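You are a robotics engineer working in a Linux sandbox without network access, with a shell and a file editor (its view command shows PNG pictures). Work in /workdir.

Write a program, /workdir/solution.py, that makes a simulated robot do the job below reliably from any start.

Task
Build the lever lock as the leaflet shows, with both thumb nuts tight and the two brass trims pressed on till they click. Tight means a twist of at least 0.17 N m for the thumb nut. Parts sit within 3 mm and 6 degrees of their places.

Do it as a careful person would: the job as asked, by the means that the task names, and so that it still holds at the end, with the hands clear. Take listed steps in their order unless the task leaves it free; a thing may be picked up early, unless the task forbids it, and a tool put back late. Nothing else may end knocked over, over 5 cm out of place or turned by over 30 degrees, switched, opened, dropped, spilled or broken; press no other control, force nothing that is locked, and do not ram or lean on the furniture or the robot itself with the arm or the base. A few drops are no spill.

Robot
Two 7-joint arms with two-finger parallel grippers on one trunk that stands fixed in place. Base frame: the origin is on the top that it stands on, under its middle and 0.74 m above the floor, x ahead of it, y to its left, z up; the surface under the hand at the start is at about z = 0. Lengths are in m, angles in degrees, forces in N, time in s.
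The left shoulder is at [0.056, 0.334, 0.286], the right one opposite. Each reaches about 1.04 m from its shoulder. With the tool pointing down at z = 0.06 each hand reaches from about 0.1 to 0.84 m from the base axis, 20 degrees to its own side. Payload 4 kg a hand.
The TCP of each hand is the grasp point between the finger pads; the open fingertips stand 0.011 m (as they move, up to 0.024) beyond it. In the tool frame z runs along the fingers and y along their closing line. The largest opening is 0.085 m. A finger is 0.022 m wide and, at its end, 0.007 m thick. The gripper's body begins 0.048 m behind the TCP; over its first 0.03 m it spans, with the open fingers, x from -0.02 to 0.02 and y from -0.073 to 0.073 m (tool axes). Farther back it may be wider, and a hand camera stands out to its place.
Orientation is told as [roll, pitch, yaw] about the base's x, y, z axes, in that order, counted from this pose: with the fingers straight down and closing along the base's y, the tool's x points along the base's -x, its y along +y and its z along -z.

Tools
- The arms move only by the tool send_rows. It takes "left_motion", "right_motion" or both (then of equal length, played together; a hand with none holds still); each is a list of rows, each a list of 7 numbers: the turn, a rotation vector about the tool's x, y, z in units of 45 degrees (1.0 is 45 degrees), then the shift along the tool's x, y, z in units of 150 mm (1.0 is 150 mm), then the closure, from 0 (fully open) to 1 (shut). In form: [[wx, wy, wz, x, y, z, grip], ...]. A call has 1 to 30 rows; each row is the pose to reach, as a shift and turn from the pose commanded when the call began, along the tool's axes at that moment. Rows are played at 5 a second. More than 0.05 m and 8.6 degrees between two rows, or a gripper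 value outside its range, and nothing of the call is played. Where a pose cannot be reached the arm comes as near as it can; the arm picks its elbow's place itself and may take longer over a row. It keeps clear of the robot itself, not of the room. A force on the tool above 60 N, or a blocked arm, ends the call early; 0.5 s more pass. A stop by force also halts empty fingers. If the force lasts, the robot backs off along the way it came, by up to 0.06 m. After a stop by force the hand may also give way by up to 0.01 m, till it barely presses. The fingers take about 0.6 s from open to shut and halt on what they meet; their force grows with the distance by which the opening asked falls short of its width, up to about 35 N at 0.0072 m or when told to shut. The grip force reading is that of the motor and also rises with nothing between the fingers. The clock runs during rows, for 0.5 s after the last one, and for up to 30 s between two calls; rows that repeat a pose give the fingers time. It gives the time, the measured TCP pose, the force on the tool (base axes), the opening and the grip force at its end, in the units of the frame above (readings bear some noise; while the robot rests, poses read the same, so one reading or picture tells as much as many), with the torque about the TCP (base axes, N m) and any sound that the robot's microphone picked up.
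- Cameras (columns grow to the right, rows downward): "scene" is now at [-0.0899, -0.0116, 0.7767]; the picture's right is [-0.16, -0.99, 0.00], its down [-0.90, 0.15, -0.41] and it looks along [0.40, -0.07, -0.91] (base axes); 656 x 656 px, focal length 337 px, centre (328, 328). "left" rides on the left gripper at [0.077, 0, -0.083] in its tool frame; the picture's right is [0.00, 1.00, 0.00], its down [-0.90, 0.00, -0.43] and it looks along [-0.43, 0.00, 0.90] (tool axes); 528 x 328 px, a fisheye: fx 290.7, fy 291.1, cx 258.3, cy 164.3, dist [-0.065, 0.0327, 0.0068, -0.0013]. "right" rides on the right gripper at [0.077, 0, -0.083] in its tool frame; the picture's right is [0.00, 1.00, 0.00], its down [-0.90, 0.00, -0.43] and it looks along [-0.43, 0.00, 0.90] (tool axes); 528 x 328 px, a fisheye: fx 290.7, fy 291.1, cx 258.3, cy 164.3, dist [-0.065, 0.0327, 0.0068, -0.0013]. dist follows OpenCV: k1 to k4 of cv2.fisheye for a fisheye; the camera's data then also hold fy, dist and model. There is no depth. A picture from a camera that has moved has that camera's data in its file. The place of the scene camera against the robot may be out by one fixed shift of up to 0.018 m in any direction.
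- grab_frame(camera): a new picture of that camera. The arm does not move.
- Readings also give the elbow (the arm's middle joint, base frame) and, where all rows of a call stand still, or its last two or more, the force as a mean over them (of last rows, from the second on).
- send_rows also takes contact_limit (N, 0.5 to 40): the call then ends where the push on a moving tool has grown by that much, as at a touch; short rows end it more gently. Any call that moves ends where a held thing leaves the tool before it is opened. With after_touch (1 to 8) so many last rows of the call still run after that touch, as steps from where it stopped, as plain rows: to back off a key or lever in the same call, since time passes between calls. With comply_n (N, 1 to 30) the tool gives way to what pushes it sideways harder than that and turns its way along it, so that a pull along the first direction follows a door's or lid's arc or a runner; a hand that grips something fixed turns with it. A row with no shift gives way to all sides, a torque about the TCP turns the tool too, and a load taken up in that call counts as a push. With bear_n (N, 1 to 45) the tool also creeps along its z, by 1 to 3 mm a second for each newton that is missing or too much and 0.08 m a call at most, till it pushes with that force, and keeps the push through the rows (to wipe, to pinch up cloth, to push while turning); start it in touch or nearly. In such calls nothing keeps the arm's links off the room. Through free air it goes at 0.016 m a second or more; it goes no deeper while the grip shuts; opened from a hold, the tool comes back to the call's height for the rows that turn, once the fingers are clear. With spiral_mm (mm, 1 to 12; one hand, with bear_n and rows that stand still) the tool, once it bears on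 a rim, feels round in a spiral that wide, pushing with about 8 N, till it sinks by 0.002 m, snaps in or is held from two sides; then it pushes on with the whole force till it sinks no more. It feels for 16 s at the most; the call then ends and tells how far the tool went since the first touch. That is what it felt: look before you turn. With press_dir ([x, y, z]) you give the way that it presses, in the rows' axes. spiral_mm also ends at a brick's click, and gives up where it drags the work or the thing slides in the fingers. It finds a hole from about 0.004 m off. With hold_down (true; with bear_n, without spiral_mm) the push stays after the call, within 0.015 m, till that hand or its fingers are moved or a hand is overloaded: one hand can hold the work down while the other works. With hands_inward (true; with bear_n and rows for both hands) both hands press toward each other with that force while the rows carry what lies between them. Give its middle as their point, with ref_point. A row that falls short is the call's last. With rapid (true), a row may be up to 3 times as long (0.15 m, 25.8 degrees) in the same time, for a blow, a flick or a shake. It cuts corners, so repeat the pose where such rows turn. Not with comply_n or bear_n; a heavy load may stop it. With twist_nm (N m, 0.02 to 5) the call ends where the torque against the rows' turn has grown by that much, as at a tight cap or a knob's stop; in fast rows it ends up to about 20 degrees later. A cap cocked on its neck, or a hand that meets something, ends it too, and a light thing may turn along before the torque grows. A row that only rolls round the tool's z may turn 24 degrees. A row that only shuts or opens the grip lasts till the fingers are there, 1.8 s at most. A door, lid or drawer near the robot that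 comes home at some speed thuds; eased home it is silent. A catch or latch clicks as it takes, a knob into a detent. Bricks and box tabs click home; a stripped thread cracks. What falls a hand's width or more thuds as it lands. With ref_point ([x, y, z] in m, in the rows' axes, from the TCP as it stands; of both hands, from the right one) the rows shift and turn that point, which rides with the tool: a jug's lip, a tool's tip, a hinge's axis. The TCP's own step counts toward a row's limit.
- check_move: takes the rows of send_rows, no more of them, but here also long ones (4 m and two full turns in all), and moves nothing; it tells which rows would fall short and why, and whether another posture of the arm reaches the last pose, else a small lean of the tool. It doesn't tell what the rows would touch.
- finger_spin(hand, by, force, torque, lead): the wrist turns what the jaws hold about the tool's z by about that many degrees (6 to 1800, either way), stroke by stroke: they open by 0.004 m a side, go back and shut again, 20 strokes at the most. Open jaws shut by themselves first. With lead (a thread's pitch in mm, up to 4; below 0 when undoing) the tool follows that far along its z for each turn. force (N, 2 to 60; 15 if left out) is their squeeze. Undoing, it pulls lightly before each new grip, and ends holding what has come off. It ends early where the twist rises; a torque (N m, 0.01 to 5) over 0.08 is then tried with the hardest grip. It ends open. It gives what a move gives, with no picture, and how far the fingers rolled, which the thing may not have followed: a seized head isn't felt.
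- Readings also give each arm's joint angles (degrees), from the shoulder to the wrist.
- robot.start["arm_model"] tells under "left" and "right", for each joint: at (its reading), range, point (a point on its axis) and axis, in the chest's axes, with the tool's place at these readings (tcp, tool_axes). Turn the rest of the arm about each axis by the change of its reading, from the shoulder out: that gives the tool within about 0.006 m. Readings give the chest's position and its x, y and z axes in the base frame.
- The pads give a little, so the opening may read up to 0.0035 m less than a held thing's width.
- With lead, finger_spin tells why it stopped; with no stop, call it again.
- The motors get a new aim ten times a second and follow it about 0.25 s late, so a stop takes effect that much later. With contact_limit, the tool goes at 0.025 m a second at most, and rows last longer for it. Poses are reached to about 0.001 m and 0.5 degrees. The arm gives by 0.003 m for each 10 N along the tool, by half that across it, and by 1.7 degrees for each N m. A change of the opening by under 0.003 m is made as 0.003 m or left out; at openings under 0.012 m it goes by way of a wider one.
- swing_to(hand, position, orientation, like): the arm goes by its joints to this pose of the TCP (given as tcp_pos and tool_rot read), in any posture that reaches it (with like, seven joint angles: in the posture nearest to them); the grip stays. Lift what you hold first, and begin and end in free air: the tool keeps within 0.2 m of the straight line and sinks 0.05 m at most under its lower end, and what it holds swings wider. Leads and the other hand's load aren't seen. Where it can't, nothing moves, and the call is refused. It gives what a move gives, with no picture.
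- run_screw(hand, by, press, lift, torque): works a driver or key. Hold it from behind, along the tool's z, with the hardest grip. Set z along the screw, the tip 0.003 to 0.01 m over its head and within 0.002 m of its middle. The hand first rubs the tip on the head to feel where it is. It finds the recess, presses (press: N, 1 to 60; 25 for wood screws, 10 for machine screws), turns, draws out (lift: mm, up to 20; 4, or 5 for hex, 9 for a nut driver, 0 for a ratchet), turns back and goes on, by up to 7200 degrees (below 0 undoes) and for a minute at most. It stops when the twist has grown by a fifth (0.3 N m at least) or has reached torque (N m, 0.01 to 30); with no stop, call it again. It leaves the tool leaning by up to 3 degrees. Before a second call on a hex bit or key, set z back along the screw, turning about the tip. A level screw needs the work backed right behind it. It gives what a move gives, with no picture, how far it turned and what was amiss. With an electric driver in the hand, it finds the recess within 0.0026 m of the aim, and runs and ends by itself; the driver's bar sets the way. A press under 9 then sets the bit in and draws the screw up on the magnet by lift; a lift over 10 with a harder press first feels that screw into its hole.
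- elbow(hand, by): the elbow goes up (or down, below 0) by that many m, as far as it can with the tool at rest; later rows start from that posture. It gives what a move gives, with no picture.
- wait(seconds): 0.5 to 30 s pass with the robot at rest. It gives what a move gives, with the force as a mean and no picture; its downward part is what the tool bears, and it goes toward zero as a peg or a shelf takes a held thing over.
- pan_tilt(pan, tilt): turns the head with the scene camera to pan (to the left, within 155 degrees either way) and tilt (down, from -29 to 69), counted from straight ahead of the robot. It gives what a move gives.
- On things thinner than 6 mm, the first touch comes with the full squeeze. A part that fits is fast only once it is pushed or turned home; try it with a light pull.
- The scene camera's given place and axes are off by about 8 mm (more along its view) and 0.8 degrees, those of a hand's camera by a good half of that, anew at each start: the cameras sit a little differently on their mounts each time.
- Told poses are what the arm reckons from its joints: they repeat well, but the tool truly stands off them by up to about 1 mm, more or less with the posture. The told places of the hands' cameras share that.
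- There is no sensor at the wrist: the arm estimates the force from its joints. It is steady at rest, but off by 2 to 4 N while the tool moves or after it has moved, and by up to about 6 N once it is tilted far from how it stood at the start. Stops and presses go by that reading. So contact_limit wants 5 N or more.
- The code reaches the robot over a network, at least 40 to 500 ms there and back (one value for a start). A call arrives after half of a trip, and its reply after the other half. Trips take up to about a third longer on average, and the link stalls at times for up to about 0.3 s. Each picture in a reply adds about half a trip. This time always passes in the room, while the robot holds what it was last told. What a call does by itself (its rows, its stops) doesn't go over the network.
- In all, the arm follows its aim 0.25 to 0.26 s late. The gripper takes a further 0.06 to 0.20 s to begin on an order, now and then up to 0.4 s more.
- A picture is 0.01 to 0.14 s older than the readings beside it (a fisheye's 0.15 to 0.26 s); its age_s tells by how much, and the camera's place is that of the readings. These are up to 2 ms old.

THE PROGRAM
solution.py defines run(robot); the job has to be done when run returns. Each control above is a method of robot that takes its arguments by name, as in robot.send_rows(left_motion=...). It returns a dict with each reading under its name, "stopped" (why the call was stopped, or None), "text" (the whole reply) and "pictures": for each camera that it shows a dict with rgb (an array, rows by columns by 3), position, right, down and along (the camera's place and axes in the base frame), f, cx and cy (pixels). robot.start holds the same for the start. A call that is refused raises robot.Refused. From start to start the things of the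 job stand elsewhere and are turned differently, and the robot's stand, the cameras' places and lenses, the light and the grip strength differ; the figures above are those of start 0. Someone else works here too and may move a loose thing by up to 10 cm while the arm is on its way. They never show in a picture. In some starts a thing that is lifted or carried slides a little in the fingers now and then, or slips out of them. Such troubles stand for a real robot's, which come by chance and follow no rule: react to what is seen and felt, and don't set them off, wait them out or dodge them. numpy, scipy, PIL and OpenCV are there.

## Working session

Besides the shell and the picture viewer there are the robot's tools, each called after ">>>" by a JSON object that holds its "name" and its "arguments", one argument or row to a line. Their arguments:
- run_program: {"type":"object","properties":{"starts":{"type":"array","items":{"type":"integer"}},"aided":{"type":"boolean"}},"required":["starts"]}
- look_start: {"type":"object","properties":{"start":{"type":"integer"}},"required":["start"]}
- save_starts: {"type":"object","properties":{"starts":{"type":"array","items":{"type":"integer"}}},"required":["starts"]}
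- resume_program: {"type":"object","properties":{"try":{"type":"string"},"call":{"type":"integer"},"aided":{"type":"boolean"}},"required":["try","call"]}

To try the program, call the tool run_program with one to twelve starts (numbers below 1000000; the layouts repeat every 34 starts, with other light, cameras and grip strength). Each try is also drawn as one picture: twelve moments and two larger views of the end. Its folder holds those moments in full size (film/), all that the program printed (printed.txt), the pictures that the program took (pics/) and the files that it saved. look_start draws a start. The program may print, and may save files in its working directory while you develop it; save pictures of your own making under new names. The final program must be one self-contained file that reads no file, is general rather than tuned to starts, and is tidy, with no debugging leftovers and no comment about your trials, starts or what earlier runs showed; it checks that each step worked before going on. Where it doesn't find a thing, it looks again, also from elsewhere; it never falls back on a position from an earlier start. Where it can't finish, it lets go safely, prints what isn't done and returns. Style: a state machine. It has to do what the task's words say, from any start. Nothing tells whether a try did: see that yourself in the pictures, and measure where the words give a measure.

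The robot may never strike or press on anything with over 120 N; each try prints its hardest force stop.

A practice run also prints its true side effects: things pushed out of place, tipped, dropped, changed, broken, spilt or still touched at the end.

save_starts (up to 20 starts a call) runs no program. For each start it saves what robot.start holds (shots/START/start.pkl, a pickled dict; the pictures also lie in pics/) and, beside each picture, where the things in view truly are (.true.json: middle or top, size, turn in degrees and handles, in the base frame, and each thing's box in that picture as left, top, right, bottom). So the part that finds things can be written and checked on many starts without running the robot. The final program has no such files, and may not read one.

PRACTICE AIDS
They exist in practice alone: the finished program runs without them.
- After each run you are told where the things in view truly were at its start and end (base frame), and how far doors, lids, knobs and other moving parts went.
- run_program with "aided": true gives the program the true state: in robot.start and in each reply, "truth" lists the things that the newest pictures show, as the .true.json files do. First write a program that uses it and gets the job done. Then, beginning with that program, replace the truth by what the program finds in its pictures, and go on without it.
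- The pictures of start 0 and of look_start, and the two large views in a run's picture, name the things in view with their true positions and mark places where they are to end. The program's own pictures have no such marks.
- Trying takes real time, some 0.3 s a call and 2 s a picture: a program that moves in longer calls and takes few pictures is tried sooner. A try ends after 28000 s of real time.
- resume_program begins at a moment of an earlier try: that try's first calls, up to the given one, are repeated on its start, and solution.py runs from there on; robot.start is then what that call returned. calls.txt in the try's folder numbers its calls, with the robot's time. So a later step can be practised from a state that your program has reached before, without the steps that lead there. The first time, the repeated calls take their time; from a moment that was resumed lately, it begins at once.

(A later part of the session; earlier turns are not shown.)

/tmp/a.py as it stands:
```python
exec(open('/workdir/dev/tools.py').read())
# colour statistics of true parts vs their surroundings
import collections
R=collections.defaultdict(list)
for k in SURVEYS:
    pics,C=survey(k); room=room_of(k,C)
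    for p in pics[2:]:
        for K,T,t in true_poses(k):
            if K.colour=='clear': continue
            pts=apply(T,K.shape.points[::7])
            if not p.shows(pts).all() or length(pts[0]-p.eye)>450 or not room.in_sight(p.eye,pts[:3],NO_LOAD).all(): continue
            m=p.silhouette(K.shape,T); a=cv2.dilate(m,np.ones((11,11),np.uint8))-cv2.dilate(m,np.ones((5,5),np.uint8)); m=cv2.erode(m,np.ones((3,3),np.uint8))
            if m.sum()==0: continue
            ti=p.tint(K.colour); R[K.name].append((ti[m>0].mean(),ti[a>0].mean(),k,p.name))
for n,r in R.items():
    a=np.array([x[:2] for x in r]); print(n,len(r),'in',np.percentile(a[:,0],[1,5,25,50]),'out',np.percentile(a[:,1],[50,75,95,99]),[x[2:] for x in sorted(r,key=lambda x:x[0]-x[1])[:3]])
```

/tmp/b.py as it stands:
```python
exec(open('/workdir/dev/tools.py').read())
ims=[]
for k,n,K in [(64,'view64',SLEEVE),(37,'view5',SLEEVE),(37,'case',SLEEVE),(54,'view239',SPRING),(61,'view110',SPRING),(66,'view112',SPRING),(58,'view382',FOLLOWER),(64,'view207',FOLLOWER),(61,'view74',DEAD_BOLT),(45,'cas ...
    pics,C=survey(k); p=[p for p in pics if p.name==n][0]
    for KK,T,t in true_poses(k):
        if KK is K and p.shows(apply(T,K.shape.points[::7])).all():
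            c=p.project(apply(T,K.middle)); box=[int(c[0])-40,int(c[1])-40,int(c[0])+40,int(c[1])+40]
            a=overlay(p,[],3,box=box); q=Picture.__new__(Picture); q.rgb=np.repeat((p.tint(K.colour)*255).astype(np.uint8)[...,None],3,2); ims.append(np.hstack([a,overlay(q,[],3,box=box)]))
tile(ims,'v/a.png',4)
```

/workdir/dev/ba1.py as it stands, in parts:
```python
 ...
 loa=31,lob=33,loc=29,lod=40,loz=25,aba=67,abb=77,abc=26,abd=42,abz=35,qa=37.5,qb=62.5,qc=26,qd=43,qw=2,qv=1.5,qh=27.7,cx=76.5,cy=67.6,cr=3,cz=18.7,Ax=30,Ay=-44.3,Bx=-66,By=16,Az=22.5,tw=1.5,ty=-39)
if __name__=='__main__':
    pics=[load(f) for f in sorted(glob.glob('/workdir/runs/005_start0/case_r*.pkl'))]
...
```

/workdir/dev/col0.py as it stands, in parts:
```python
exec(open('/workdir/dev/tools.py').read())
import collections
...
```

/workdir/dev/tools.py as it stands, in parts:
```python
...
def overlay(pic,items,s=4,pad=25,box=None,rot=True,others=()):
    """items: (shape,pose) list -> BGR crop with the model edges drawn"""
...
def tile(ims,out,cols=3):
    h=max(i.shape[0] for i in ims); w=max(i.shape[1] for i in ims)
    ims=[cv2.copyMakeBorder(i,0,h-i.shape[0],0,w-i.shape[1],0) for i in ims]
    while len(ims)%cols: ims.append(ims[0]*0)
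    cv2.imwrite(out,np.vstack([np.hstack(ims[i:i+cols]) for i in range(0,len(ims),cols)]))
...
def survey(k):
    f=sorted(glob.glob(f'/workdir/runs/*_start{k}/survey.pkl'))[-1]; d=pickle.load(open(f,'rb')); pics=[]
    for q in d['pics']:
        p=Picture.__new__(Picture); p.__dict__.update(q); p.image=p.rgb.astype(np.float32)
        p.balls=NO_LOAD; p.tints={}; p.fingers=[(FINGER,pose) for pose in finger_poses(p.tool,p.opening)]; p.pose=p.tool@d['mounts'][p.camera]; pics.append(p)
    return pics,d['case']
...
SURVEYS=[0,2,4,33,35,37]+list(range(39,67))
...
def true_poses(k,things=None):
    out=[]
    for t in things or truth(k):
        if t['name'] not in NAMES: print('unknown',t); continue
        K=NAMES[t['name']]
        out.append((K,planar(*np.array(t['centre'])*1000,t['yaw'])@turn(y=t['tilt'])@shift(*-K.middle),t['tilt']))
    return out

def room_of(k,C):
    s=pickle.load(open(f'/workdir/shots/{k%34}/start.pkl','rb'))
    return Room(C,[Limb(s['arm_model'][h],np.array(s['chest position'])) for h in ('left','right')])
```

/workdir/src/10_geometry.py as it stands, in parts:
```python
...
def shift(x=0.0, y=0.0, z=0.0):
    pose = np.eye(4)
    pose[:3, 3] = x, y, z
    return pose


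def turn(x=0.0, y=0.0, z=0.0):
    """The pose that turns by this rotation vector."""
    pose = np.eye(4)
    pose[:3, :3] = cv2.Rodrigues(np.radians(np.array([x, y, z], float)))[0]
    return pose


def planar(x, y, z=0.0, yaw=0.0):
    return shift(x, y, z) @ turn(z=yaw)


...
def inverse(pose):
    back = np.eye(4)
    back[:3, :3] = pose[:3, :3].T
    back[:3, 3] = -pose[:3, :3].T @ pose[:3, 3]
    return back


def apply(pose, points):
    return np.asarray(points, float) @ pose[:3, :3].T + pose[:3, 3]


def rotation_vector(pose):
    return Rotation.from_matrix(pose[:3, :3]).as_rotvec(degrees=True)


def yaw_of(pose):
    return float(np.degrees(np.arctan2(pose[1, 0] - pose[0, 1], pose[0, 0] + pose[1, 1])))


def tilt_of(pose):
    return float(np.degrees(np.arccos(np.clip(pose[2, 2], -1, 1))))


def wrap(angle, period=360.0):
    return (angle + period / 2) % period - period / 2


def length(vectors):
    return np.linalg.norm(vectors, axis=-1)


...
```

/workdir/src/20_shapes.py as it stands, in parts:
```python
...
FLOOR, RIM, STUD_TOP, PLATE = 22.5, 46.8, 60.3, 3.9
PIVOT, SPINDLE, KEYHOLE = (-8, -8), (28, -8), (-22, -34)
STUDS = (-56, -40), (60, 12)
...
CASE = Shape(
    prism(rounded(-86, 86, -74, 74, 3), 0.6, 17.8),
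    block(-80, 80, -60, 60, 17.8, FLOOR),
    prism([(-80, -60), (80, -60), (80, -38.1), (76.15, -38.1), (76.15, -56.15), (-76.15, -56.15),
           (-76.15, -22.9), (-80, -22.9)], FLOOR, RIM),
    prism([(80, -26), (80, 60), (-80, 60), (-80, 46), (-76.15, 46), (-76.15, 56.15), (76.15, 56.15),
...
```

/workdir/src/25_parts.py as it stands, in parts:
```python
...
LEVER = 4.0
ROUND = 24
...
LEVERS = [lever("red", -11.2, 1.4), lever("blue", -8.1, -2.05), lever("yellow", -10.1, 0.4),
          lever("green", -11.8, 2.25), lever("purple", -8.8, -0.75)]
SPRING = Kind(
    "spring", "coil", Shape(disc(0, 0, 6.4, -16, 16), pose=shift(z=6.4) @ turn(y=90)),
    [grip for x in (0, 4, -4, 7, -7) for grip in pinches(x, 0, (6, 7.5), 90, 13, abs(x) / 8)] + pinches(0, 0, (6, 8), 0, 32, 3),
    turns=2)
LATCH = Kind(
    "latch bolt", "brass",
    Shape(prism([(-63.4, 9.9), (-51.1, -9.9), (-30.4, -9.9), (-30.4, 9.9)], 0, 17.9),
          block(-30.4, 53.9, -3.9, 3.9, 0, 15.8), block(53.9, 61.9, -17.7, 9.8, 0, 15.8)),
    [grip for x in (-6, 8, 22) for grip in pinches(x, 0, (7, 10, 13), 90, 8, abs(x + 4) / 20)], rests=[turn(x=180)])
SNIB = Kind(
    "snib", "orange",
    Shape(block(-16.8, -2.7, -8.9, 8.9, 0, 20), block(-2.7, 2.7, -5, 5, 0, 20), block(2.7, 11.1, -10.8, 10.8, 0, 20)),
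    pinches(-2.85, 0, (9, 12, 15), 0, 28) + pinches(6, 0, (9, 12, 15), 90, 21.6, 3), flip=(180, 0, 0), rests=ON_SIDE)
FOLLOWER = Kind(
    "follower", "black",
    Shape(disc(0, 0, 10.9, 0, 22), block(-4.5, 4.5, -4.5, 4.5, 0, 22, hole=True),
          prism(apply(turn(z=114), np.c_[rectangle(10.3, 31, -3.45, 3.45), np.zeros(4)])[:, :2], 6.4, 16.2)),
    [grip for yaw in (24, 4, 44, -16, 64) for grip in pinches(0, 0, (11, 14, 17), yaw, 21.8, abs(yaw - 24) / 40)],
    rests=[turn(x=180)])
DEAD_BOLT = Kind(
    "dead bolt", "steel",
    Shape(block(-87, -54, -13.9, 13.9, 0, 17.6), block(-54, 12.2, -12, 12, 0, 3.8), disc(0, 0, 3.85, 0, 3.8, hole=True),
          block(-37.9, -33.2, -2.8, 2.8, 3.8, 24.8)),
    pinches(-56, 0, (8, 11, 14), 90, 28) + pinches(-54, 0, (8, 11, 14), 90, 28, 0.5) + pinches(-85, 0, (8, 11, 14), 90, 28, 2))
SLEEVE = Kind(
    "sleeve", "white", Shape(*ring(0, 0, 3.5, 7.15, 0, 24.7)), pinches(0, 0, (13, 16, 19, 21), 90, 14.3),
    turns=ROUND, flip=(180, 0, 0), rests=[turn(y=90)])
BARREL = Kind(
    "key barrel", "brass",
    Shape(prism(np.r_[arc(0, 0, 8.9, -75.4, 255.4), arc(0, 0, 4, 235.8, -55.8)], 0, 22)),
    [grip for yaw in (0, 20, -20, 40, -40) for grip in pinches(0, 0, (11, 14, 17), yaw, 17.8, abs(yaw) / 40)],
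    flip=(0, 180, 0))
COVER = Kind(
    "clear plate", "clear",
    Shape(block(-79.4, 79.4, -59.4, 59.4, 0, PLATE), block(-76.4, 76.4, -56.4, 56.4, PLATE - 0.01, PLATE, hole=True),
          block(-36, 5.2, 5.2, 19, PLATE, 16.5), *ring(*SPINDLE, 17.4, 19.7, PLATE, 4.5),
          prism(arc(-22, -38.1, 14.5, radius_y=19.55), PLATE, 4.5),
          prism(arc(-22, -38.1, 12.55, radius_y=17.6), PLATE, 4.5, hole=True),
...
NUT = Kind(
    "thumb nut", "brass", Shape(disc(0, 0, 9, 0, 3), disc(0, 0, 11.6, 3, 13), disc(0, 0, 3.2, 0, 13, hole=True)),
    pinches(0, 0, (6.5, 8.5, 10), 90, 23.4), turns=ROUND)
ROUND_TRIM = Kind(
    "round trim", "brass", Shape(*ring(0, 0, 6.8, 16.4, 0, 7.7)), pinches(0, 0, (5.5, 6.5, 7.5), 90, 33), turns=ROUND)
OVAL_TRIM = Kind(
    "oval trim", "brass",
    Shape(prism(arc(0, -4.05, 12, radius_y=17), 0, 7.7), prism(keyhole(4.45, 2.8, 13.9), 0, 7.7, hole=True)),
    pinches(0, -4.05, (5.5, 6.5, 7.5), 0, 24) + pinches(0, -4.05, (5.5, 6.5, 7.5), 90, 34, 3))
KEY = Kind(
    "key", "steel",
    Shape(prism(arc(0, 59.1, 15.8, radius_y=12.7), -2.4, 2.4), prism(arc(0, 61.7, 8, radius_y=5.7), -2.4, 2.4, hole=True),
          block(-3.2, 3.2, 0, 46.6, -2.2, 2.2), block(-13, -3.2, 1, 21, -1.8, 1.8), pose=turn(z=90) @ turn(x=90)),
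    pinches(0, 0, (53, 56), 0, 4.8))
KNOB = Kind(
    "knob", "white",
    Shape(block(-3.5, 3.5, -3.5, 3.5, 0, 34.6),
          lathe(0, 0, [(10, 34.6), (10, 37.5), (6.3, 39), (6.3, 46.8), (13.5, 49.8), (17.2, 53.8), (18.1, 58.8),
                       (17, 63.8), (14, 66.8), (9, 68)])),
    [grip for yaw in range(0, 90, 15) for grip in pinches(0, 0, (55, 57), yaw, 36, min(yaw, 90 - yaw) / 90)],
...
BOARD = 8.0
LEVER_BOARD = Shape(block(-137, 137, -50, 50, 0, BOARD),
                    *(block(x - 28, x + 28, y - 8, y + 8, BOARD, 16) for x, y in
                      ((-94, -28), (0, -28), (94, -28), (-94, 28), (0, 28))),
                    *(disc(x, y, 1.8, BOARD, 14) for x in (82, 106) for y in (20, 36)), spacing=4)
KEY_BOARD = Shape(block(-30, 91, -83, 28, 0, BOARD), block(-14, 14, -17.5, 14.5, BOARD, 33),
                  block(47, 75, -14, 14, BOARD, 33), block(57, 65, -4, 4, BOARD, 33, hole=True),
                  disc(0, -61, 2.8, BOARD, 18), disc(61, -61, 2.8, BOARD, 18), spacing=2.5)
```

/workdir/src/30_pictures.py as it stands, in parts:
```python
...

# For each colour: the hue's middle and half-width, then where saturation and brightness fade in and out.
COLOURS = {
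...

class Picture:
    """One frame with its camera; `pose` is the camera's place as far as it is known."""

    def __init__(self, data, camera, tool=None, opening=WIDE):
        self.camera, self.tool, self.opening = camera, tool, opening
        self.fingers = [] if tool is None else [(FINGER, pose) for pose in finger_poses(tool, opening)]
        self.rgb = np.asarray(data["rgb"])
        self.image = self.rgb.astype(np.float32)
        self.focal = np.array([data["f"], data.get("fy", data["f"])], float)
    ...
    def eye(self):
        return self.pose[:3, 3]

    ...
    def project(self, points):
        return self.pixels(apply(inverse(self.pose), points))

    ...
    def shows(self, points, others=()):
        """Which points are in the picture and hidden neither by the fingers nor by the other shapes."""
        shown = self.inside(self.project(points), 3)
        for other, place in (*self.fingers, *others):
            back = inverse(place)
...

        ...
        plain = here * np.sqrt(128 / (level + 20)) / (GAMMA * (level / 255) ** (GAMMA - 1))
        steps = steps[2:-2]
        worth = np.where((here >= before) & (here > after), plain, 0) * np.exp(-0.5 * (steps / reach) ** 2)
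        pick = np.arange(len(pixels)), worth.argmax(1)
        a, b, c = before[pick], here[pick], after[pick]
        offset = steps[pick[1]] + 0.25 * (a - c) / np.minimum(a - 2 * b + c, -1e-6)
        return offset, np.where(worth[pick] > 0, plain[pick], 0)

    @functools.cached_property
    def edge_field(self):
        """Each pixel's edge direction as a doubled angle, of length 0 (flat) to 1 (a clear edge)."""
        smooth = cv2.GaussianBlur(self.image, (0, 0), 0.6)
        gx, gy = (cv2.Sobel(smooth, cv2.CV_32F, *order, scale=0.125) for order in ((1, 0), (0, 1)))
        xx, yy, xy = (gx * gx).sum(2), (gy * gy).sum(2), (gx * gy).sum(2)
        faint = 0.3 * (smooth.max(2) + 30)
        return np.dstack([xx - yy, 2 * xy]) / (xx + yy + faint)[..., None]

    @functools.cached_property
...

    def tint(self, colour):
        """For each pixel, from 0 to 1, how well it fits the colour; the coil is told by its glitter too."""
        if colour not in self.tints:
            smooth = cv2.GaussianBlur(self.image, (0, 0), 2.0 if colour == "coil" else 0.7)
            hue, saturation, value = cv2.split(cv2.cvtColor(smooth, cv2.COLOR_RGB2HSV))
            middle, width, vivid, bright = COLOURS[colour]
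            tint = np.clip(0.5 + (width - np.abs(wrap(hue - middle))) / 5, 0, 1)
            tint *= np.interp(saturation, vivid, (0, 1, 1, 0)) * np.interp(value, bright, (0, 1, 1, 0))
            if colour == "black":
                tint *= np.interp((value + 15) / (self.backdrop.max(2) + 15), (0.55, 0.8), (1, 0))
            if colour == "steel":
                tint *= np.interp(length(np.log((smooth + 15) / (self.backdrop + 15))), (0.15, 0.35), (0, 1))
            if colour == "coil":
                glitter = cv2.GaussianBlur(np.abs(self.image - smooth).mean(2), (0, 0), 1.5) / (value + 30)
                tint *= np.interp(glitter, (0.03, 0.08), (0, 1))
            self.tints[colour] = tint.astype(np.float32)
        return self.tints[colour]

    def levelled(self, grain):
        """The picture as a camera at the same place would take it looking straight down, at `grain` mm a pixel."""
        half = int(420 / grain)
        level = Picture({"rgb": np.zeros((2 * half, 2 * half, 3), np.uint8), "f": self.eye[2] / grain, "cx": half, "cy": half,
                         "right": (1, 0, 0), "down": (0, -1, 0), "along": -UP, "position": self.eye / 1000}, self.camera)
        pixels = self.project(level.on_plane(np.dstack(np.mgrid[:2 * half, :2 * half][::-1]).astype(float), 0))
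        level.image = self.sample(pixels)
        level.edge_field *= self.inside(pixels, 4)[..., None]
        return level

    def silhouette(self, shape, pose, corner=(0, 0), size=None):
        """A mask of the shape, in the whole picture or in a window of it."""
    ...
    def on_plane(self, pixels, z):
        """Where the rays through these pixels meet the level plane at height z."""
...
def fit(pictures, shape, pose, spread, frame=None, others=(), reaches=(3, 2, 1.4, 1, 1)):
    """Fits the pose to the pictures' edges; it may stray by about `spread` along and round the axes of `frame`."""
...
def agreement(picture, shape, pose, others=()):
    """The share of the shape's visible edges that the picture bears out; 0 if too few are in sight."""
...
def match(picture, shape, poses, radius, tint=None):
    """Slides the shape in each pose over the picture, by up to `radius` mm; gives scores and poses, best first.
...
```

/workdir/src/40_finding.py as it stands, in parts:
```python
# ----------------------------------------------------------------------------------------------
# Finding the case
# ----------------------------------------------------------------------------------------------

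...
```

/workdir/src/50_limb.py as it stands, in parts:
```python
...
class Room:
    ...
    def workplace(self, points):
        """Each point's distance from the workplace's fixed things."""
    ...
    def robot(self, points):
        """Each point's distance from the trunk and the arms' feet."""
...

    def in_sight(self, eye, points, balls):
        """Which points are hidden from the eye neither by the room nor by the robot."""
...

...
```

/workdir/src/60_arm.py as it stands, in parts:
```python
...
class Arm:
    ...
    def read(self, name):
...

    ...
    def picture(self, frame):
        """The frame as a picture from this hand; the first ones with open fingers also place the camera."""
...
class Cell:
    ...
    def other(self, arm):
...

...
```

View /workdir/v/a.png

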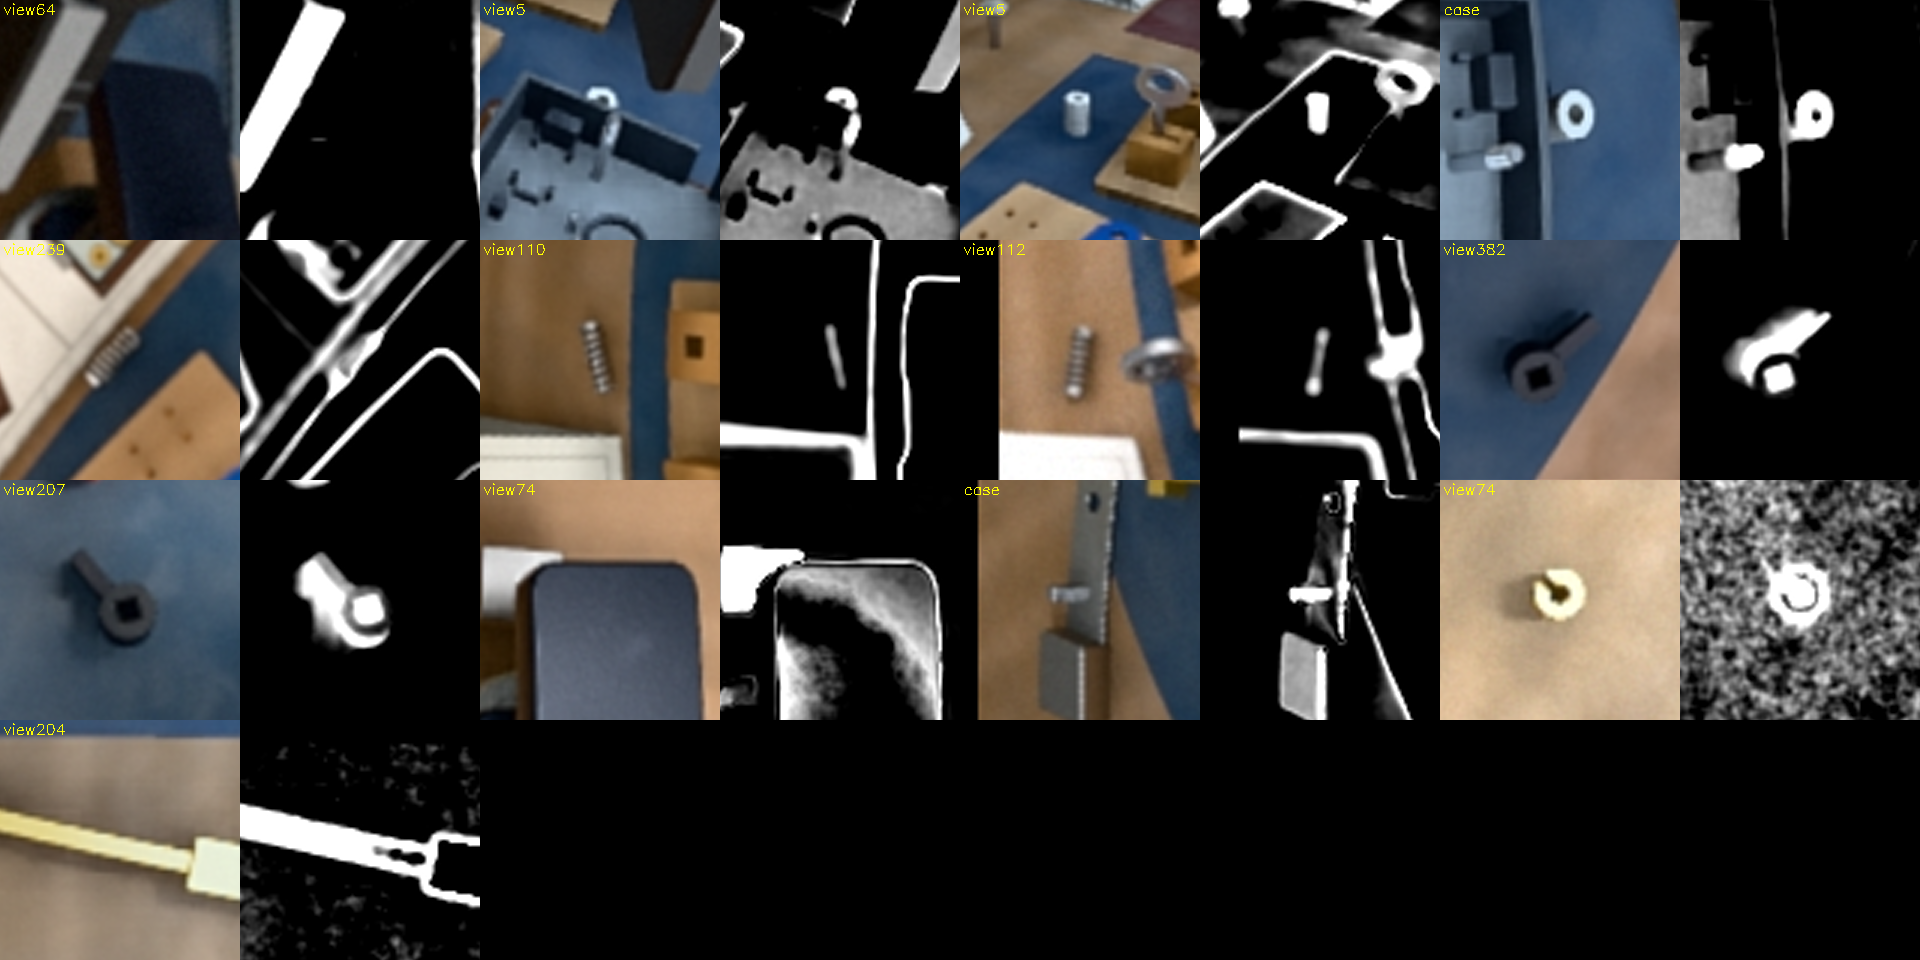

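```bash
cd /workdir && python - <<'E'
s=open('src/30_pictures.py').read()
old=s[s.index("    @functools.cached_property\n    def backdrop"):s.index("    def levelled(self")]
new='''    def tint(self, colour):
        """For each pixel, from 0 to 1, how well it fits a small thing of this colour."""
        if colour not in self.tints:
            grain = self.eye[2] / self.focal[0]
            image = cv2.GaussianBlur(self.image, (0, 0), 0.7)
            if colour == "coil":
                image, contrast = self._wires(int(2.2 / grain + 0.9))
            else:
                backdrop = cv2.medianBlur(self.rgb, 2 * min(int(38 / grain), 70) + 1)
                ratio = np.log((image + 15) / (backdrop + 15.0))
                contrast = -ratio.mean(2) if colour == "black" else length(ratio)
            hue, saturation, value = cv2.split(cv2.cvtColor(image, cv2.COLOR_RGB2HSV))
            middle, width, vivid, bright, stands_out = COLOURS[colour]
            tint = np.clip(0.5 + (width - np.abs(wrap(hue - middle))) / 5, 0, 1)
            tint *= np.interp(saturation, vivid, (0, 1, 1, 0)) * np.interp(value, bright, (0, 1, 1, 0))
            self.tints[colour] = (tint * np.clip(2 * contrast / stands_out - 1, 0, 1)).astype(np.float32)
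        return self.tints[colour]

    def _wires(self, reach):
        """The colour of fine bright lines, and how strongly they alternate with dark ones."""
        kernel = cv2.getStructuringElement(cv2.MORPH_ELLIPSE, (2 * reach + 1, 2 * reach + 1))
        bright, dark = (cv2.morphologyEx(self.image, way, kernel) for way in (cv2.MORPH_CLOSE, cv2.MORPH_OPEN))
        above, below = (cv2.GaussianBlur(a.mean(2), (0, 0), 0.6 * reach) for a in (bright - self.image, self.image - dark))
        return bright, np.minimum(above, below) / (self.image.mean(2) + 60)

'''
s=s.replace(old,new)
old=s[s.index("# For each colour:"):s.index("class Picture")]
new='''# For each colour: the hue's middle and half-width, where saturation and brightness fade in and out,
# and the contrast with its surroundings that a thing of this colour shows.
COLOURS = {
    "brass": (57, 22, (0.04, 0.09, 2, 3), (25, 50, 300, 301), 0.25),
    "orange": (11, 11, (0.25, 0.38, 2, 3), (70, 110, 300, 301), 0.3),
    "red": (1, 12, (0.5, 0.65, 2, 3), (50, 80, 300, 301), 0.1),
    "blue": (212, 14, (0.55, 0.72, 2, 3), (70, 100, 300, 301), 0.1),
    "yellow": (47, 11, (0.45, 0.65, 2, 3), (70, 110, 300, 301), 0.1),
    "green": (145, 22, (0.4, 0.6, 2, 3), (45, 70, 300, 301), 0.1),
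    "purple": (280, 25, (0.3, 0.5, 2, 3), (45, 70, 300, 301), 0.1),
    "white": (0, 360, (-1, 0, 0.2, 0.33), (70, 110, 300, 301), 0.25),
    "steel": (0, 360, (-1, 0, 0.25, 0.42), (40, 70, 300, 301), 0.25),
    "black": (0, 360, (-1, 0, 2, 3), (-1, 0, 70, 110), 0.3),
    "coil": (0, 360, (-1, 0, 0.25, 0.42), (40, 70, 300, 301), 0.035),
}


'''
s=s.replace(old,new)
open('src/30_pictures.py','w').write(s)
E
python /tmp/a.py;  python /tmp/b.py
```

```text
spring 82 in [0.04 0.11 0.48 0.7 ] out [0.   0.01 0.03 0.07] [(42, 'view205'), (42, 'view39'), (33, 'view8')]
blue lever 80 in [0.71 0.81 0.88 0.9 ] out [0.   0.   0.   0.03] [(64, 'view4'), (51, 'view6'), (33, 'case')]
purple lever 77 in [0.83 0.88 0.92 0.95] out [0. 0. 0. 0.] [(41, 'view382'), (54, 'view138'), (39, 'view44')]
sleeve 162 in [0.17 0.37 0.63 0.86] out [0.01 0.03 0.12 0.14] [(64, 'view64'), (37, 'view5'), (50, 'view221')]
red lever 69 in [0.87 0.91 0.95 0.98] out [0.   0.   0.01 0.01] [(41, 'view382'), (33, 'case'), (37, 'view5')]
green lever 74 in [0.8  0.86 0.91 0.94] out [0. 0. 0. 0.] [(64, 'view207'), (61, 'view362'), (41, 'view382')]
key barrel 95 in [0.47 0.62 0.81 0.91] out [0.   0.   0.   0.09] [(53, 'view378'), (62, 'view42'), (60, 'view384')]
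yellow lever 56 in [0.86 0.93 0.99 1.  ] out [0.   0.01 0.02 0.03] [(43, 'view10'), (64, 'view4'), (48, 'case')]
knob 51 in [0.54 0.83 0.9  0.93] out [0.   0.02 0.04 0.18] [(0, 'view238'), (64, 'view4'), (45, 'case')]
key 55 in [0.21 0.23 0.36 0.5 ] out [0.05 0.12 0.23 0.28] [(41, 'view5'), (61, 'view110'), (43, 'view230')]
latch bolt 66 in [0.54 0.71 0.93 0.98] out [0.   0.   0.01 0.03] [(4, 'view139'), (4, 'view24'), (64, 'view371')]
follower 79 in [0.39 0.62 0.93 0.99] out [0.09 0.2  0.3  0.39] [(58, 'view382'), (54, 'case'), (49, 'view204')]
snib 87 in [0.45 0.7  0.86 0.94] out [0.   0.   0.   0.01] [(43, 'view376'), (46, 'view120'), (65, 'view240')]
dead bolt 75 in [0.62 0.72 0.87 0.93] out [0.05 0.11 0.19 0.29] [(61, 'view74'), (45, 'case'), (37, 'view57')]
```

View /workdir/v/a.png

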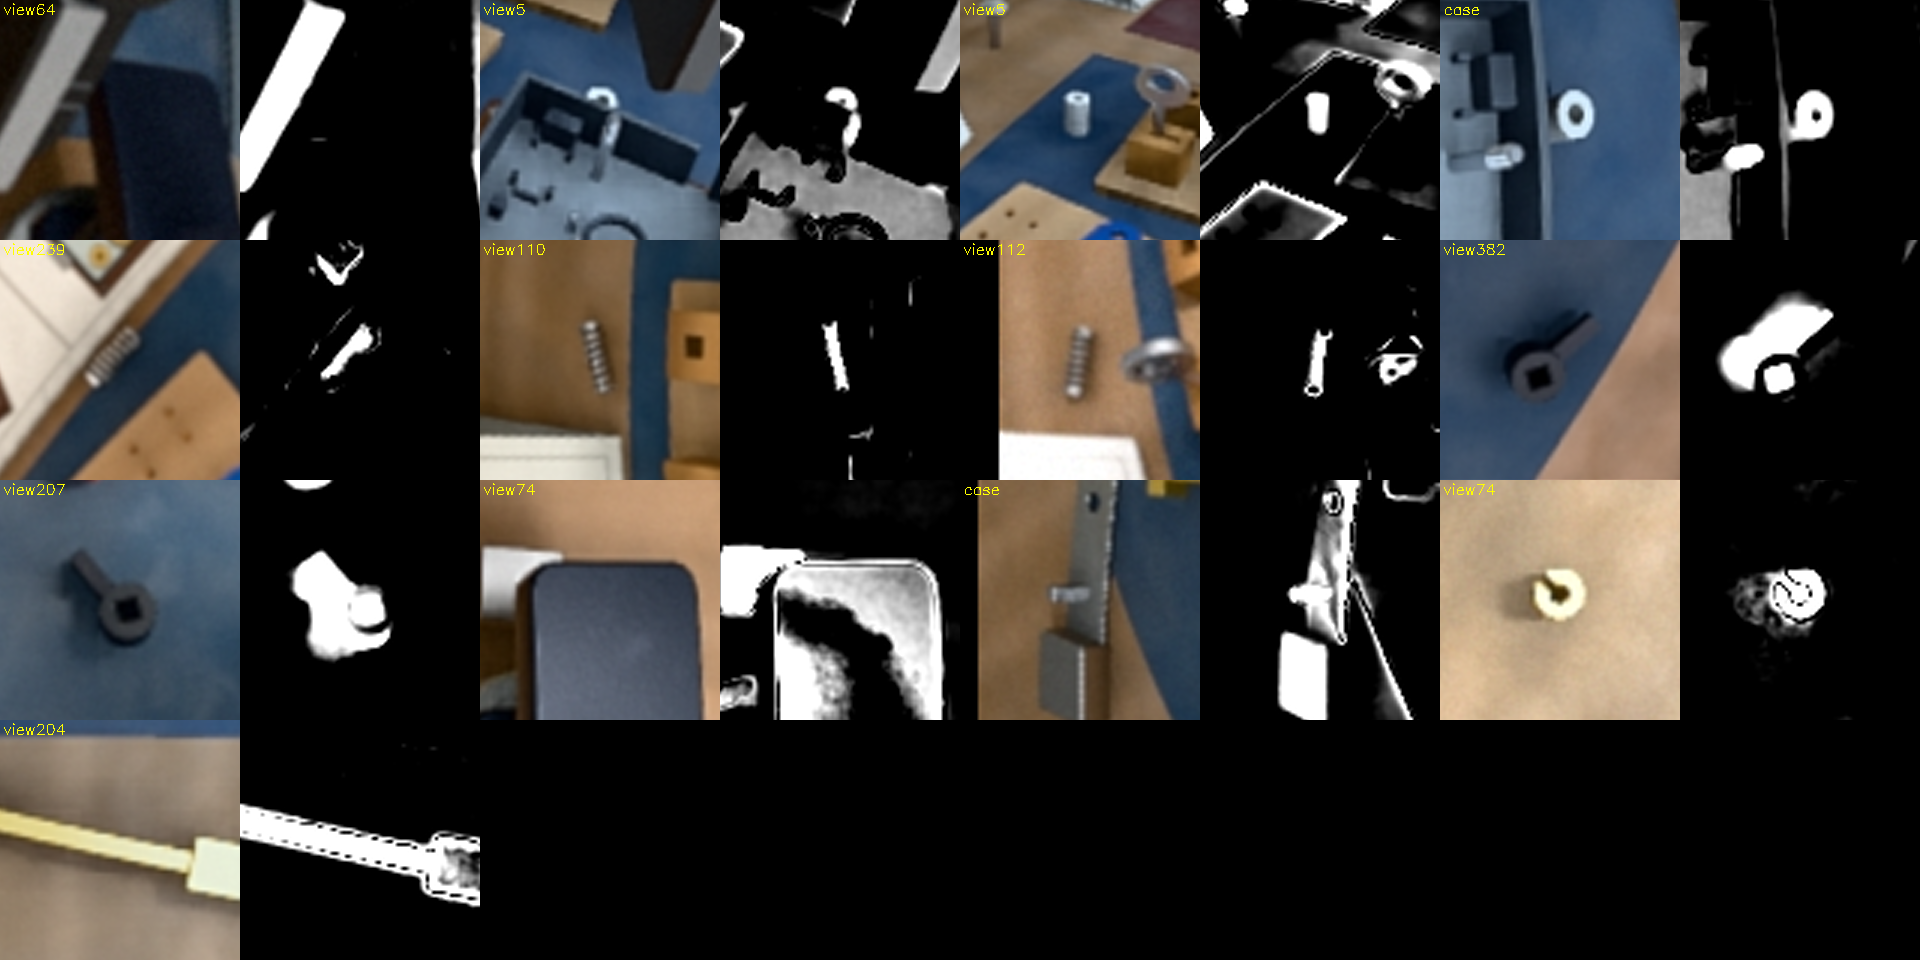

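```bash
cd /workdir && cat >> src/25_parts.py <<'E'
KEY_STAND = shift(z=BOARD)


# ----------------------------------------------------------------------------------------------
# The leaflet: the parts in their order, with their places in the case's axes
# ----------------------------------------------------------------------------------------------

LID = RIM + PLATE
STEPS = [
    (SPRING, planar(50.1, 35, FLOOR)),
    (LATCH, planar(-32, 35, FLOOR)),
    (SNIB, planar(78, -32, FLOOR)),
    (FOLLOWER, planar(*SPINDLE, FLOOR)),
    (DEAD_BOLT, planar(*PIVOT, FLOOR)),
    *((kind, planar(*PIVOT, FLOOR + 3.8 + LEVER * layer)) for layer, kind in enumerate(LEVERS)),
    *((SLEEVE, planar(*stud, FLOOR)) for stud in STUDS),
    (BARREL, planar(*KEYHOLE, FLOOR)),
    (COVER, planar(0, 0, RIM)),
    *((NUT, planar(*stud, LID)) for stud in STUDS),
    (OVAL_TRIM, planar(*KEYHOLE, LID)),
    (ROUND_TRIM, planar(*SPINDLE, LID)),
    (KEY, planar(*KEYHOLE, FLOOR)),
    (KNOB, planar(*SPINDLE, FLOOR + 1.3)),
]
E
python - <<'E'
s=open('/workdir/src/40_finding.py').read()
s=s.replace("# Finding the case\n","# Finding things in pictures\n")
s+='''

def locate(picture, shape, poses, radius, tint=None, others=(), step=10.0, tries=3):
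    """The likeliest few poses of a thing that lies within `radius` of one of these, which are `step` degrees apart."""
    found = []
    for _, pose in match(picture, shape, poses, radius, tint)[:tries]:
        middle = apply(pose, shape.points.mean(0))
        about = [planar(*middle, yaw) @ shift(*-middle) @ pose for yaw in np.array([-0.4, -0.2, 0, 0.2, 0.4]) * step]
        pose = match(picture, shape, about, 6, tint)[0][1] if step else pose
        found.append(fit([picture], shape, pose, [2, 2, 0, 0, 0, 3], shift(*middle), others))
    return found


def large_things(picture, shape):
    """Poses at which a large flat thing may lie anywhere in the picture."""
    rough = match(picture.levelled, shape, [planar(*picture.eye[:2], 0, yaw) for yaw in range(0, 360, 5)], 330)
    return [locate(picture, shape, [pose @ turn(z=flip) for flip in (0, 180)], 20, step=8, tries=1)[0] for _, pose in rough[:3]]


def patches(picture, colour):
    """Points on the bench where the picture shows patches of this colour, the clearest first."""
    grain = picture.eye[2] / picture.focal[0]
    smooth = cv2.GaussianBlur(picture.tint(colour), (0, 0), 3 / grain)
    rows, columns = np.nonzero((smooth == cv2.dilate(smooth, np.ones((5, 5)))) & (smooth > 0.25))
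    order = np.argsort(-smooth[rows, columns])
    points, kept = picture.on_plane(np.c_[columns, rows][order].astype(float), 12), np.zeros((0, 3))
    for point in points[length(points - picture.eye) < 480]:
        if np.all(length(kept - point) > 18):
            kept = np.r_[kept, [point]]
    return kept


def likeness(picture, kind, pose, others=()):
    """How well the picture bears out a part in this pose, by its edges and its colour: 0 to 1."""
    shown = picture.shows(apply(pose, kind.shape.points[::4]), others).mean()
    edges = agreement(picture, kind.shape, pose, others)
    if shown < 0.3 or kind in (COVER, KEY):
        return edges * min(1.0, 0.3 + shown)
    body, tint = picture.silhouette(kind.shape, pose), picture.tint(kind.colour)
    rim = int(2 * picture.focal[0] / length(pose[:3, 3] - picture.eye)) + 1
    around = cv2.dilate(body, None, iterations=2 * rim) > cv2.dilate(body, None, iterations=rim // 2)
    colour = tint[body > 0].mean() - (0.5 if kind is FOLLOWER else 1) * tint[around].mean()
    return float(colour if kind is SPRING else (edges + colour) / 2) * min(1.0, 0.2 + shown)


class Part:
    """A part as it was last seen, and how sure that sighting is."""

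    def __init__(self, kind, pose, worth=1.0):
        self.kind, self.pose, self.worth = kind, pose, worth

    @property
    def middle(self):
        return apply(self.pose, self.kind.middle)

    def overlaps(self, other):
        if length(self.middle - other.middle) > self.kind.radius + other.kind.radius:
            return False
        own, others = (apply(part.pose, part.kind.shape.points[::3])[:, :2] for part in (self, other))
        hulls = [cv2.convexHull(points.astype(np.float32)) for points in (own, others)]
        return cv2.intersectConvexConvex(*hulls)[0] > 0.3 * min(map(cv2.contourArea, hulls))


class Bench:
    """What is known of the bench: the case, the two boards, the loose parts and the fitted ones."""

    SURE = 0.42

    def __init__(self, case, room):
        self.case, self.room = case, room
        self.boards, self.loose, self.fitted = {}, [], []

    def fixtures(self):
        return [(CASE, self.case), *((shape, pose) for shape, (_, pose) in self.boards.items()),
                *((kind.shape, self.case @ place) for kind, place in self.fitted)]

    def ours(self, points):
        """Which points lie on this kit's share of the bench."""
        x, y, _ = np.moveaxis(apply(inverse(self.case), points), -1, 0)
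        return (x > -530) & (x < 410) & (y > -390) & (self.room.workplace(points) > -5) & (self.room.robot(points) > 0)

    def in_case(self, points):
        return np.all(np.abs(apply(inverse(self.case), points)[..., :2]) < (82, 66), -1)

    def support(self, kind, point):
        """The heights at which a part may rest at this point, the likeliest first."""
        for shape, (_, pose) in self.boards.items():
            x, y, _ = apply(inverse(pose), point)
            inside = min(x - shape.low[0], shape.high[0] - x, y - shape.low[1], shape.high[1] - y)
            if inside > -8:
                top = 2 * BOARD if shape is LEVER_BOARD and kind in LEVERS else BOARD
                return [top] if inside > 14 else [top, 0]
        return [0]

    def find_boards(self, picture):
        for shape in (LEVER_BOARD, KEY_BOARD):
            for pose in large_things(picture, shape):
                points = apply(pose, shape.points)
                worth = agreement(picture, shape, pose) * picture.shows(points).mean()
                if worth > self.boards.get(shape, [0.2])[0] and self.ours(points).mean() > 0.9 and not self.in_case(points).any():
                    self.boards[shape] = worth, pose

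    def rate(self, picture, kind, pose):
        points = apply(pose, kind.shape.points[::16])
        if not self.ours(apply(pose, kind.middle)) or self.in_case(points).mean() > 0.3:
            return Part(kind, pose, 0.0)
        hidden = 1 - self.room.in_sight(picture.eye, points, picture.balls).mean()
        return Part(kind, pose, likeness(picture, kind, pose, [(CASE, self.case)]) * (1 - 0.5 * hidden))

    def recognise(self, picture, kind, point):
        """The part of this kind that best explains the patch at the point."""
        found = []
        for height, (rank, rest) in itertools.product(self.support(kind, point), enumerate(kind.rests)):
            turns = kind.turns if abs(rest[2, 2]) > 0.99 else 1
            yaws = np.arange(0, 360 / turns, 15 if kind.radius < 25 else 10) if turns < ROUND else [0]
            middle = picture.on_plane(picture.project(point), height + apply(rest, kind.middle)[2])
            poses = [planar(*middle[:2], height, yaw) @ rest for yaw in yaws]
            for pose in locate(picture, kind.shape, poses, kind.radius, picture.tint(kind.colour), [(CASE, self.case)],
                               step=12 * (turns < ROUND), tries=2):
                found.append(self.rate(picture, kind, pose))
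                found[-1].worth -= 0.03 * (rank > 0)
        return max(found, key=lambda part: part.worth)

    def sightings(self, picture, kinds):
        """All parts of these kinds that the picture may show."""
        found = []
        if COVER in kinds:
            found += [self.rate(picture, COVER, pose) for pose in large_things(picture, COVER.shape)]
        if KEY in kinds and KEY_BOARD in self.boards:
            pose = self.boards[KEY_BOARD][1] @ KEY_STAND
            found.append(self.rate(picture, KEY, fit([picture], KEY.shape, pose, [1, 1, 0, 0, 0, 2])))
        for colour in COLOURS:
            alike = [kind for kind in kinds if kind.colour == colour and kind is not KEY]
            points = patches(picture, colour) if alike else np.zeros((0, 3))
            points = points[self.ours(points) & ~self.in_case(points)]
            for point in points[picture.shows(points, [(CASE, self.case)])]:
                known = any(part.worth > 0.6 and part.covers(picture, point) for part in found)
                if not known and self.room.in_sight(picture.eye, point[None], picture.balls)[0]:
                    found += [self.recognise(picture, kind, point) for kind in alike]
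        return [part for part in found if part.worth > 0.25]

    def settle(self, sightings, wanted):
        """Keeps the surest sightings that do not overlap, as many of each kind as are wanted."""
        self.loose = []
        for part in sorted(sightings, key=lambda part: -part.worth):
            room = wanted.count(part.kind) > sum(other.kind is part.kind for other in self.loose)
            if room and part.worth > self.SURE and not any(part.overlaps(other) for other in self.loose):
                self.loose.append(part)
'''
s=s.replace('''    def overlaps(self, other):''','''    def covers(self, picture, point):
        """Whether the picture shows this part where it would show the point."""
        return cdist(picture.project(apply(self.pose, self.kind.shape.points)), picture.project(point[None])).min() < 7

    def overlaps(self, other):''')
open('/workdir/src/40_finding.py','w').write(s)
s=open('/workdir/src/30_pictures.py').read()
s=s.replace('''    def levelled(self, grain):
        """The picture as a camera at the same place would take it looking straight down, at `grain` mm a pixel."""
        half = int(420 / grain)
''','''    @functools.cached_property
    def levelled(self):
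        """The picture as a coarser camera at the same place would take it looking straight down."""
        grain, half = 2.5, 160
''')
open('/workdir/src/30_pictures.py','w').write(s)
E
cat > dev/t_find.py <<'E'
exec(open('/workdir/dev/tools.py').read())
def bench_of(k,verbose=True):
    pics,C=survey(k); C=fit([pics[2]],CASE,C,[3,3,2,.5,.5,3]); C=planar(*C[:2,3],0,yaw_of(C)); b=Bench(C,room_of(k,C)); t0=time.time()
    for p in pics[2:]: b.find_boards(p)
    t1=time.time(); wanted=[s[0] for s in STEPS]; S=[]
    for p in pics[2:]:
        for x in b.sightings(p,list(dict.fromkeys(wanted))): x.pic=p.name; S.append(x)
    b.settle(S,wanted); b.all=S
    out=[f'{k}: {t1-t0:.0f}+{time.time()-t1:.0f}s boards',[round(w,2) for w,_ in b.boards.values()],'n',len(b.loose),'low',[(p.kind.name,round(p.worth,2)) for p in b.loose if p.worth<0.55]]
    for K in set(wanted):
        if sum(p.kind is K for p in b.loose)<wanted.count(K): out.append('MISSING '+K.name)
    for K,T,t in true_poses(k):
        c=[p for p in b.loose if p.kind is K]
        if c:
            p=min(c,key=lambda p:length(p.middle-apply(T,K.middle))); d=length(p.middle-apply(T,K.middle))
            a=min(length(rotation_vector(inverse(p.pose@tw)@T)) for tw in K.twins) if t<20 else abs(tilt_of(p.pose)-t)
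            if d>4 or a>10: out.append(f'BAD {K.name} {d:.0f}mm {a:.0f}deg w{p.worth:.2f} {p.pic}')
    rest=[s for s in S if not any(s.overlaps(p) for p in b.loose)]
    out.append(['stray']+[(s.kind.name,round(s.worth,2),s.pic) for s in sorted(rest,key=lambda s:-s.worth)[:2] if s.worth>0.38])
    if verbose: print(*out,flush=True)
    pickle.dump(dict(case=C,boards=[(s is KEY_BOARD,w,T) for s,(w,T) in b.boards.items()],loose=[(p.kind.name,p.pose,p.worth,p.pic) for p in b.loose]),open(f'/workdir/dev/bench/{k%34}.pkl','wb'))
    return b,pics
if __name__=='__main__':
    for k in (list(map(int,sys.argv[1:])) if sys.argv[1] not in 'ab' else SURVEYS['ab'.index(sys.argv[1])::2]): bench_of(k)
E
mkdir -p dev/bench; export OMP_NUM_THREADS=1; (python dev/t_find.py 48 0 & python dev/t_find.py 42 49; wait)
```

```text
48: 15+239s boards [np.float64(0.63), np.float64(0.56)] n 20 low [('key', np.float64(0.52))] BAD key barrel 1mm 33deg w0.82 view46 BAD knob 1mm 17deg w0.83 view141 ['stray', ('sleeve', np.float64(0.9), 'view141'), ('sleeve', np.float64(0.85), 'view400')]
42: 14+270s boards [np.float64(0.59), np.float64(0.53)] n 19 low [] MISSING spring BAD sleeve 139mm 2deg w0.85 view128 BAD knob 1mm 24deg w0.86 view394 ['stray', ('sleeve', np.float64(0.83), 'view394'), ('sleeve', np.float64(0.8), 'view13')]
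0: 14+224s boards [np.float64(0.63), np.float64(0.58)] n 20 low [('key', np.float64(0.54))] ['stray', ('follower', np.float64(0.51), 'view12'), ('follower', np.float64(0.51), 'view238')]
Still running in the background as job /tmp/bash_jobs.1000/1353808bea83 (pid 3584).
```

```bash
cd /workdir && kill -- -$(cat /tmp/bash_jobs.1000/1353808bea83/pid); cat > /tmp/a.py <<'E'
__name__='x'
exec(open('/workdir/dev/t_find.py').read())
import cProfile,pstats
k=48
pics,C=survey(k); C=planar(*C[:2,3],0,yaw_of(C)); b=Bench(C,room_of(k,C)); p=pics[5]
b.find_boards(p)
for c in COLOURS:
    pts=patches(p,c); pts=pts[b.ours(pts)&~b.in_case(pts)]; pts=pts[p.shows(pts,[(CASE,C)])]; print(c,len(pts))
pr=cProfile.Profile(); pr.enable()
S=b.sightings(p,list(dict.fromkeys(s[0] for s in STEPS)))
pr.disable(); pstats.Stats(pr).sort_stats('cumtime').print_stats(22)
S.sort(key=lambda s:-s.worth)
ims=[]
for s in S[:24]:
    p.name='%s %.2f'%(s.kind.name,s.worth); ims.append(overlay(p,[(s.kind.shape,s.pose)],3,pad=(40,40)))
tile(ims,'v/a.png',8)
E
python /tmp/a.py | cut -c1-150
```

```text
brass 0
orange 2
red 2
blue 3
yellow 0
green 0
purple 2
white 11
steel 39
black 35
coil 8
         5263184 function calls (5263176 primitive calls) in 28.512 seconds

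   Ordered by: cumulative time
   List reduced from 239 to 22 due to restriction <22>

   ncalls  tottime  percall  cumtime  percall filename:lineno(function)
        1    0.002    0.002   28.512   28.512 /workdir/src/40_finding.py:153(sightings)
       81    0.018    0.000   27.414    0.338 /workdir/src/40_finding.py:139(recognise)
      194    0.021    0.000   26.027    0.134 /workdir/src/40_finding.py:28(locate)
      554    0.719    0.001   23.000    0.042 /workdir/src/30_pictures.py:221(match)
     6476   10.747    0.002   10.747    0.002 {matchTemplate}
    11746    1.946    0.000    5.677    0.000 /workdir/src/10_geometry.py:174(hides)
     7545    0.307    0.000    5.645    0.001 /workdir/src/10_geometry.py:189(visible)
      373    0.041    0.000    3.711    0.010 /workdir/src/30_pictures.py:192(fit)
     6705    0.486    0.000    2.955    0.000 /workdir/src/30_pictures.py:155(silhouette)
     1848    0.131    0.000    2.522    0.001 /workdir/src/30_pictures.py:180(edge_equations)
    48539    0.061    0.000    2.387    0.000 /workdir/src/30_pictures.py:59(project)
     7920    1.405    0.000    2.279    0.000 /workdir/src/10_geometry.py:168(_contains)
   220362    2.051    0.000    2.051    0.000 {method 'reduce' of 'numpy.ufunc' objects}
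     2171    0.731    0.000    1.936    0.001 /workdir/src/30_pictures.py:90(edges_near)
    48539    0.702    0.000    1.660    0.000 /workdir/src/30_pictures.py:51(pixels)
      373    0.005    0.000    1.454    0.004 /workdir/src/40_finding.py:132(rate)
     8647    0.069    0.000    1.423    0.000 /workdir/src/30_pictures.py:85(normals)
   102474    0.096    0.000    1.418    0.000 /workdir/src/10_geometry.py:68(length)
     1069    0.012    0.000    1.414    0.001 /workdir/src/30_pictures.py:71(visible)
      323    0.061    0.000    1.196    0.004 /workdir/src/40_finding.py:58(likeness)
        1    0.000    0.000    0.919    0.919 /workdir/src/40_finding.py:39(large_things)
```

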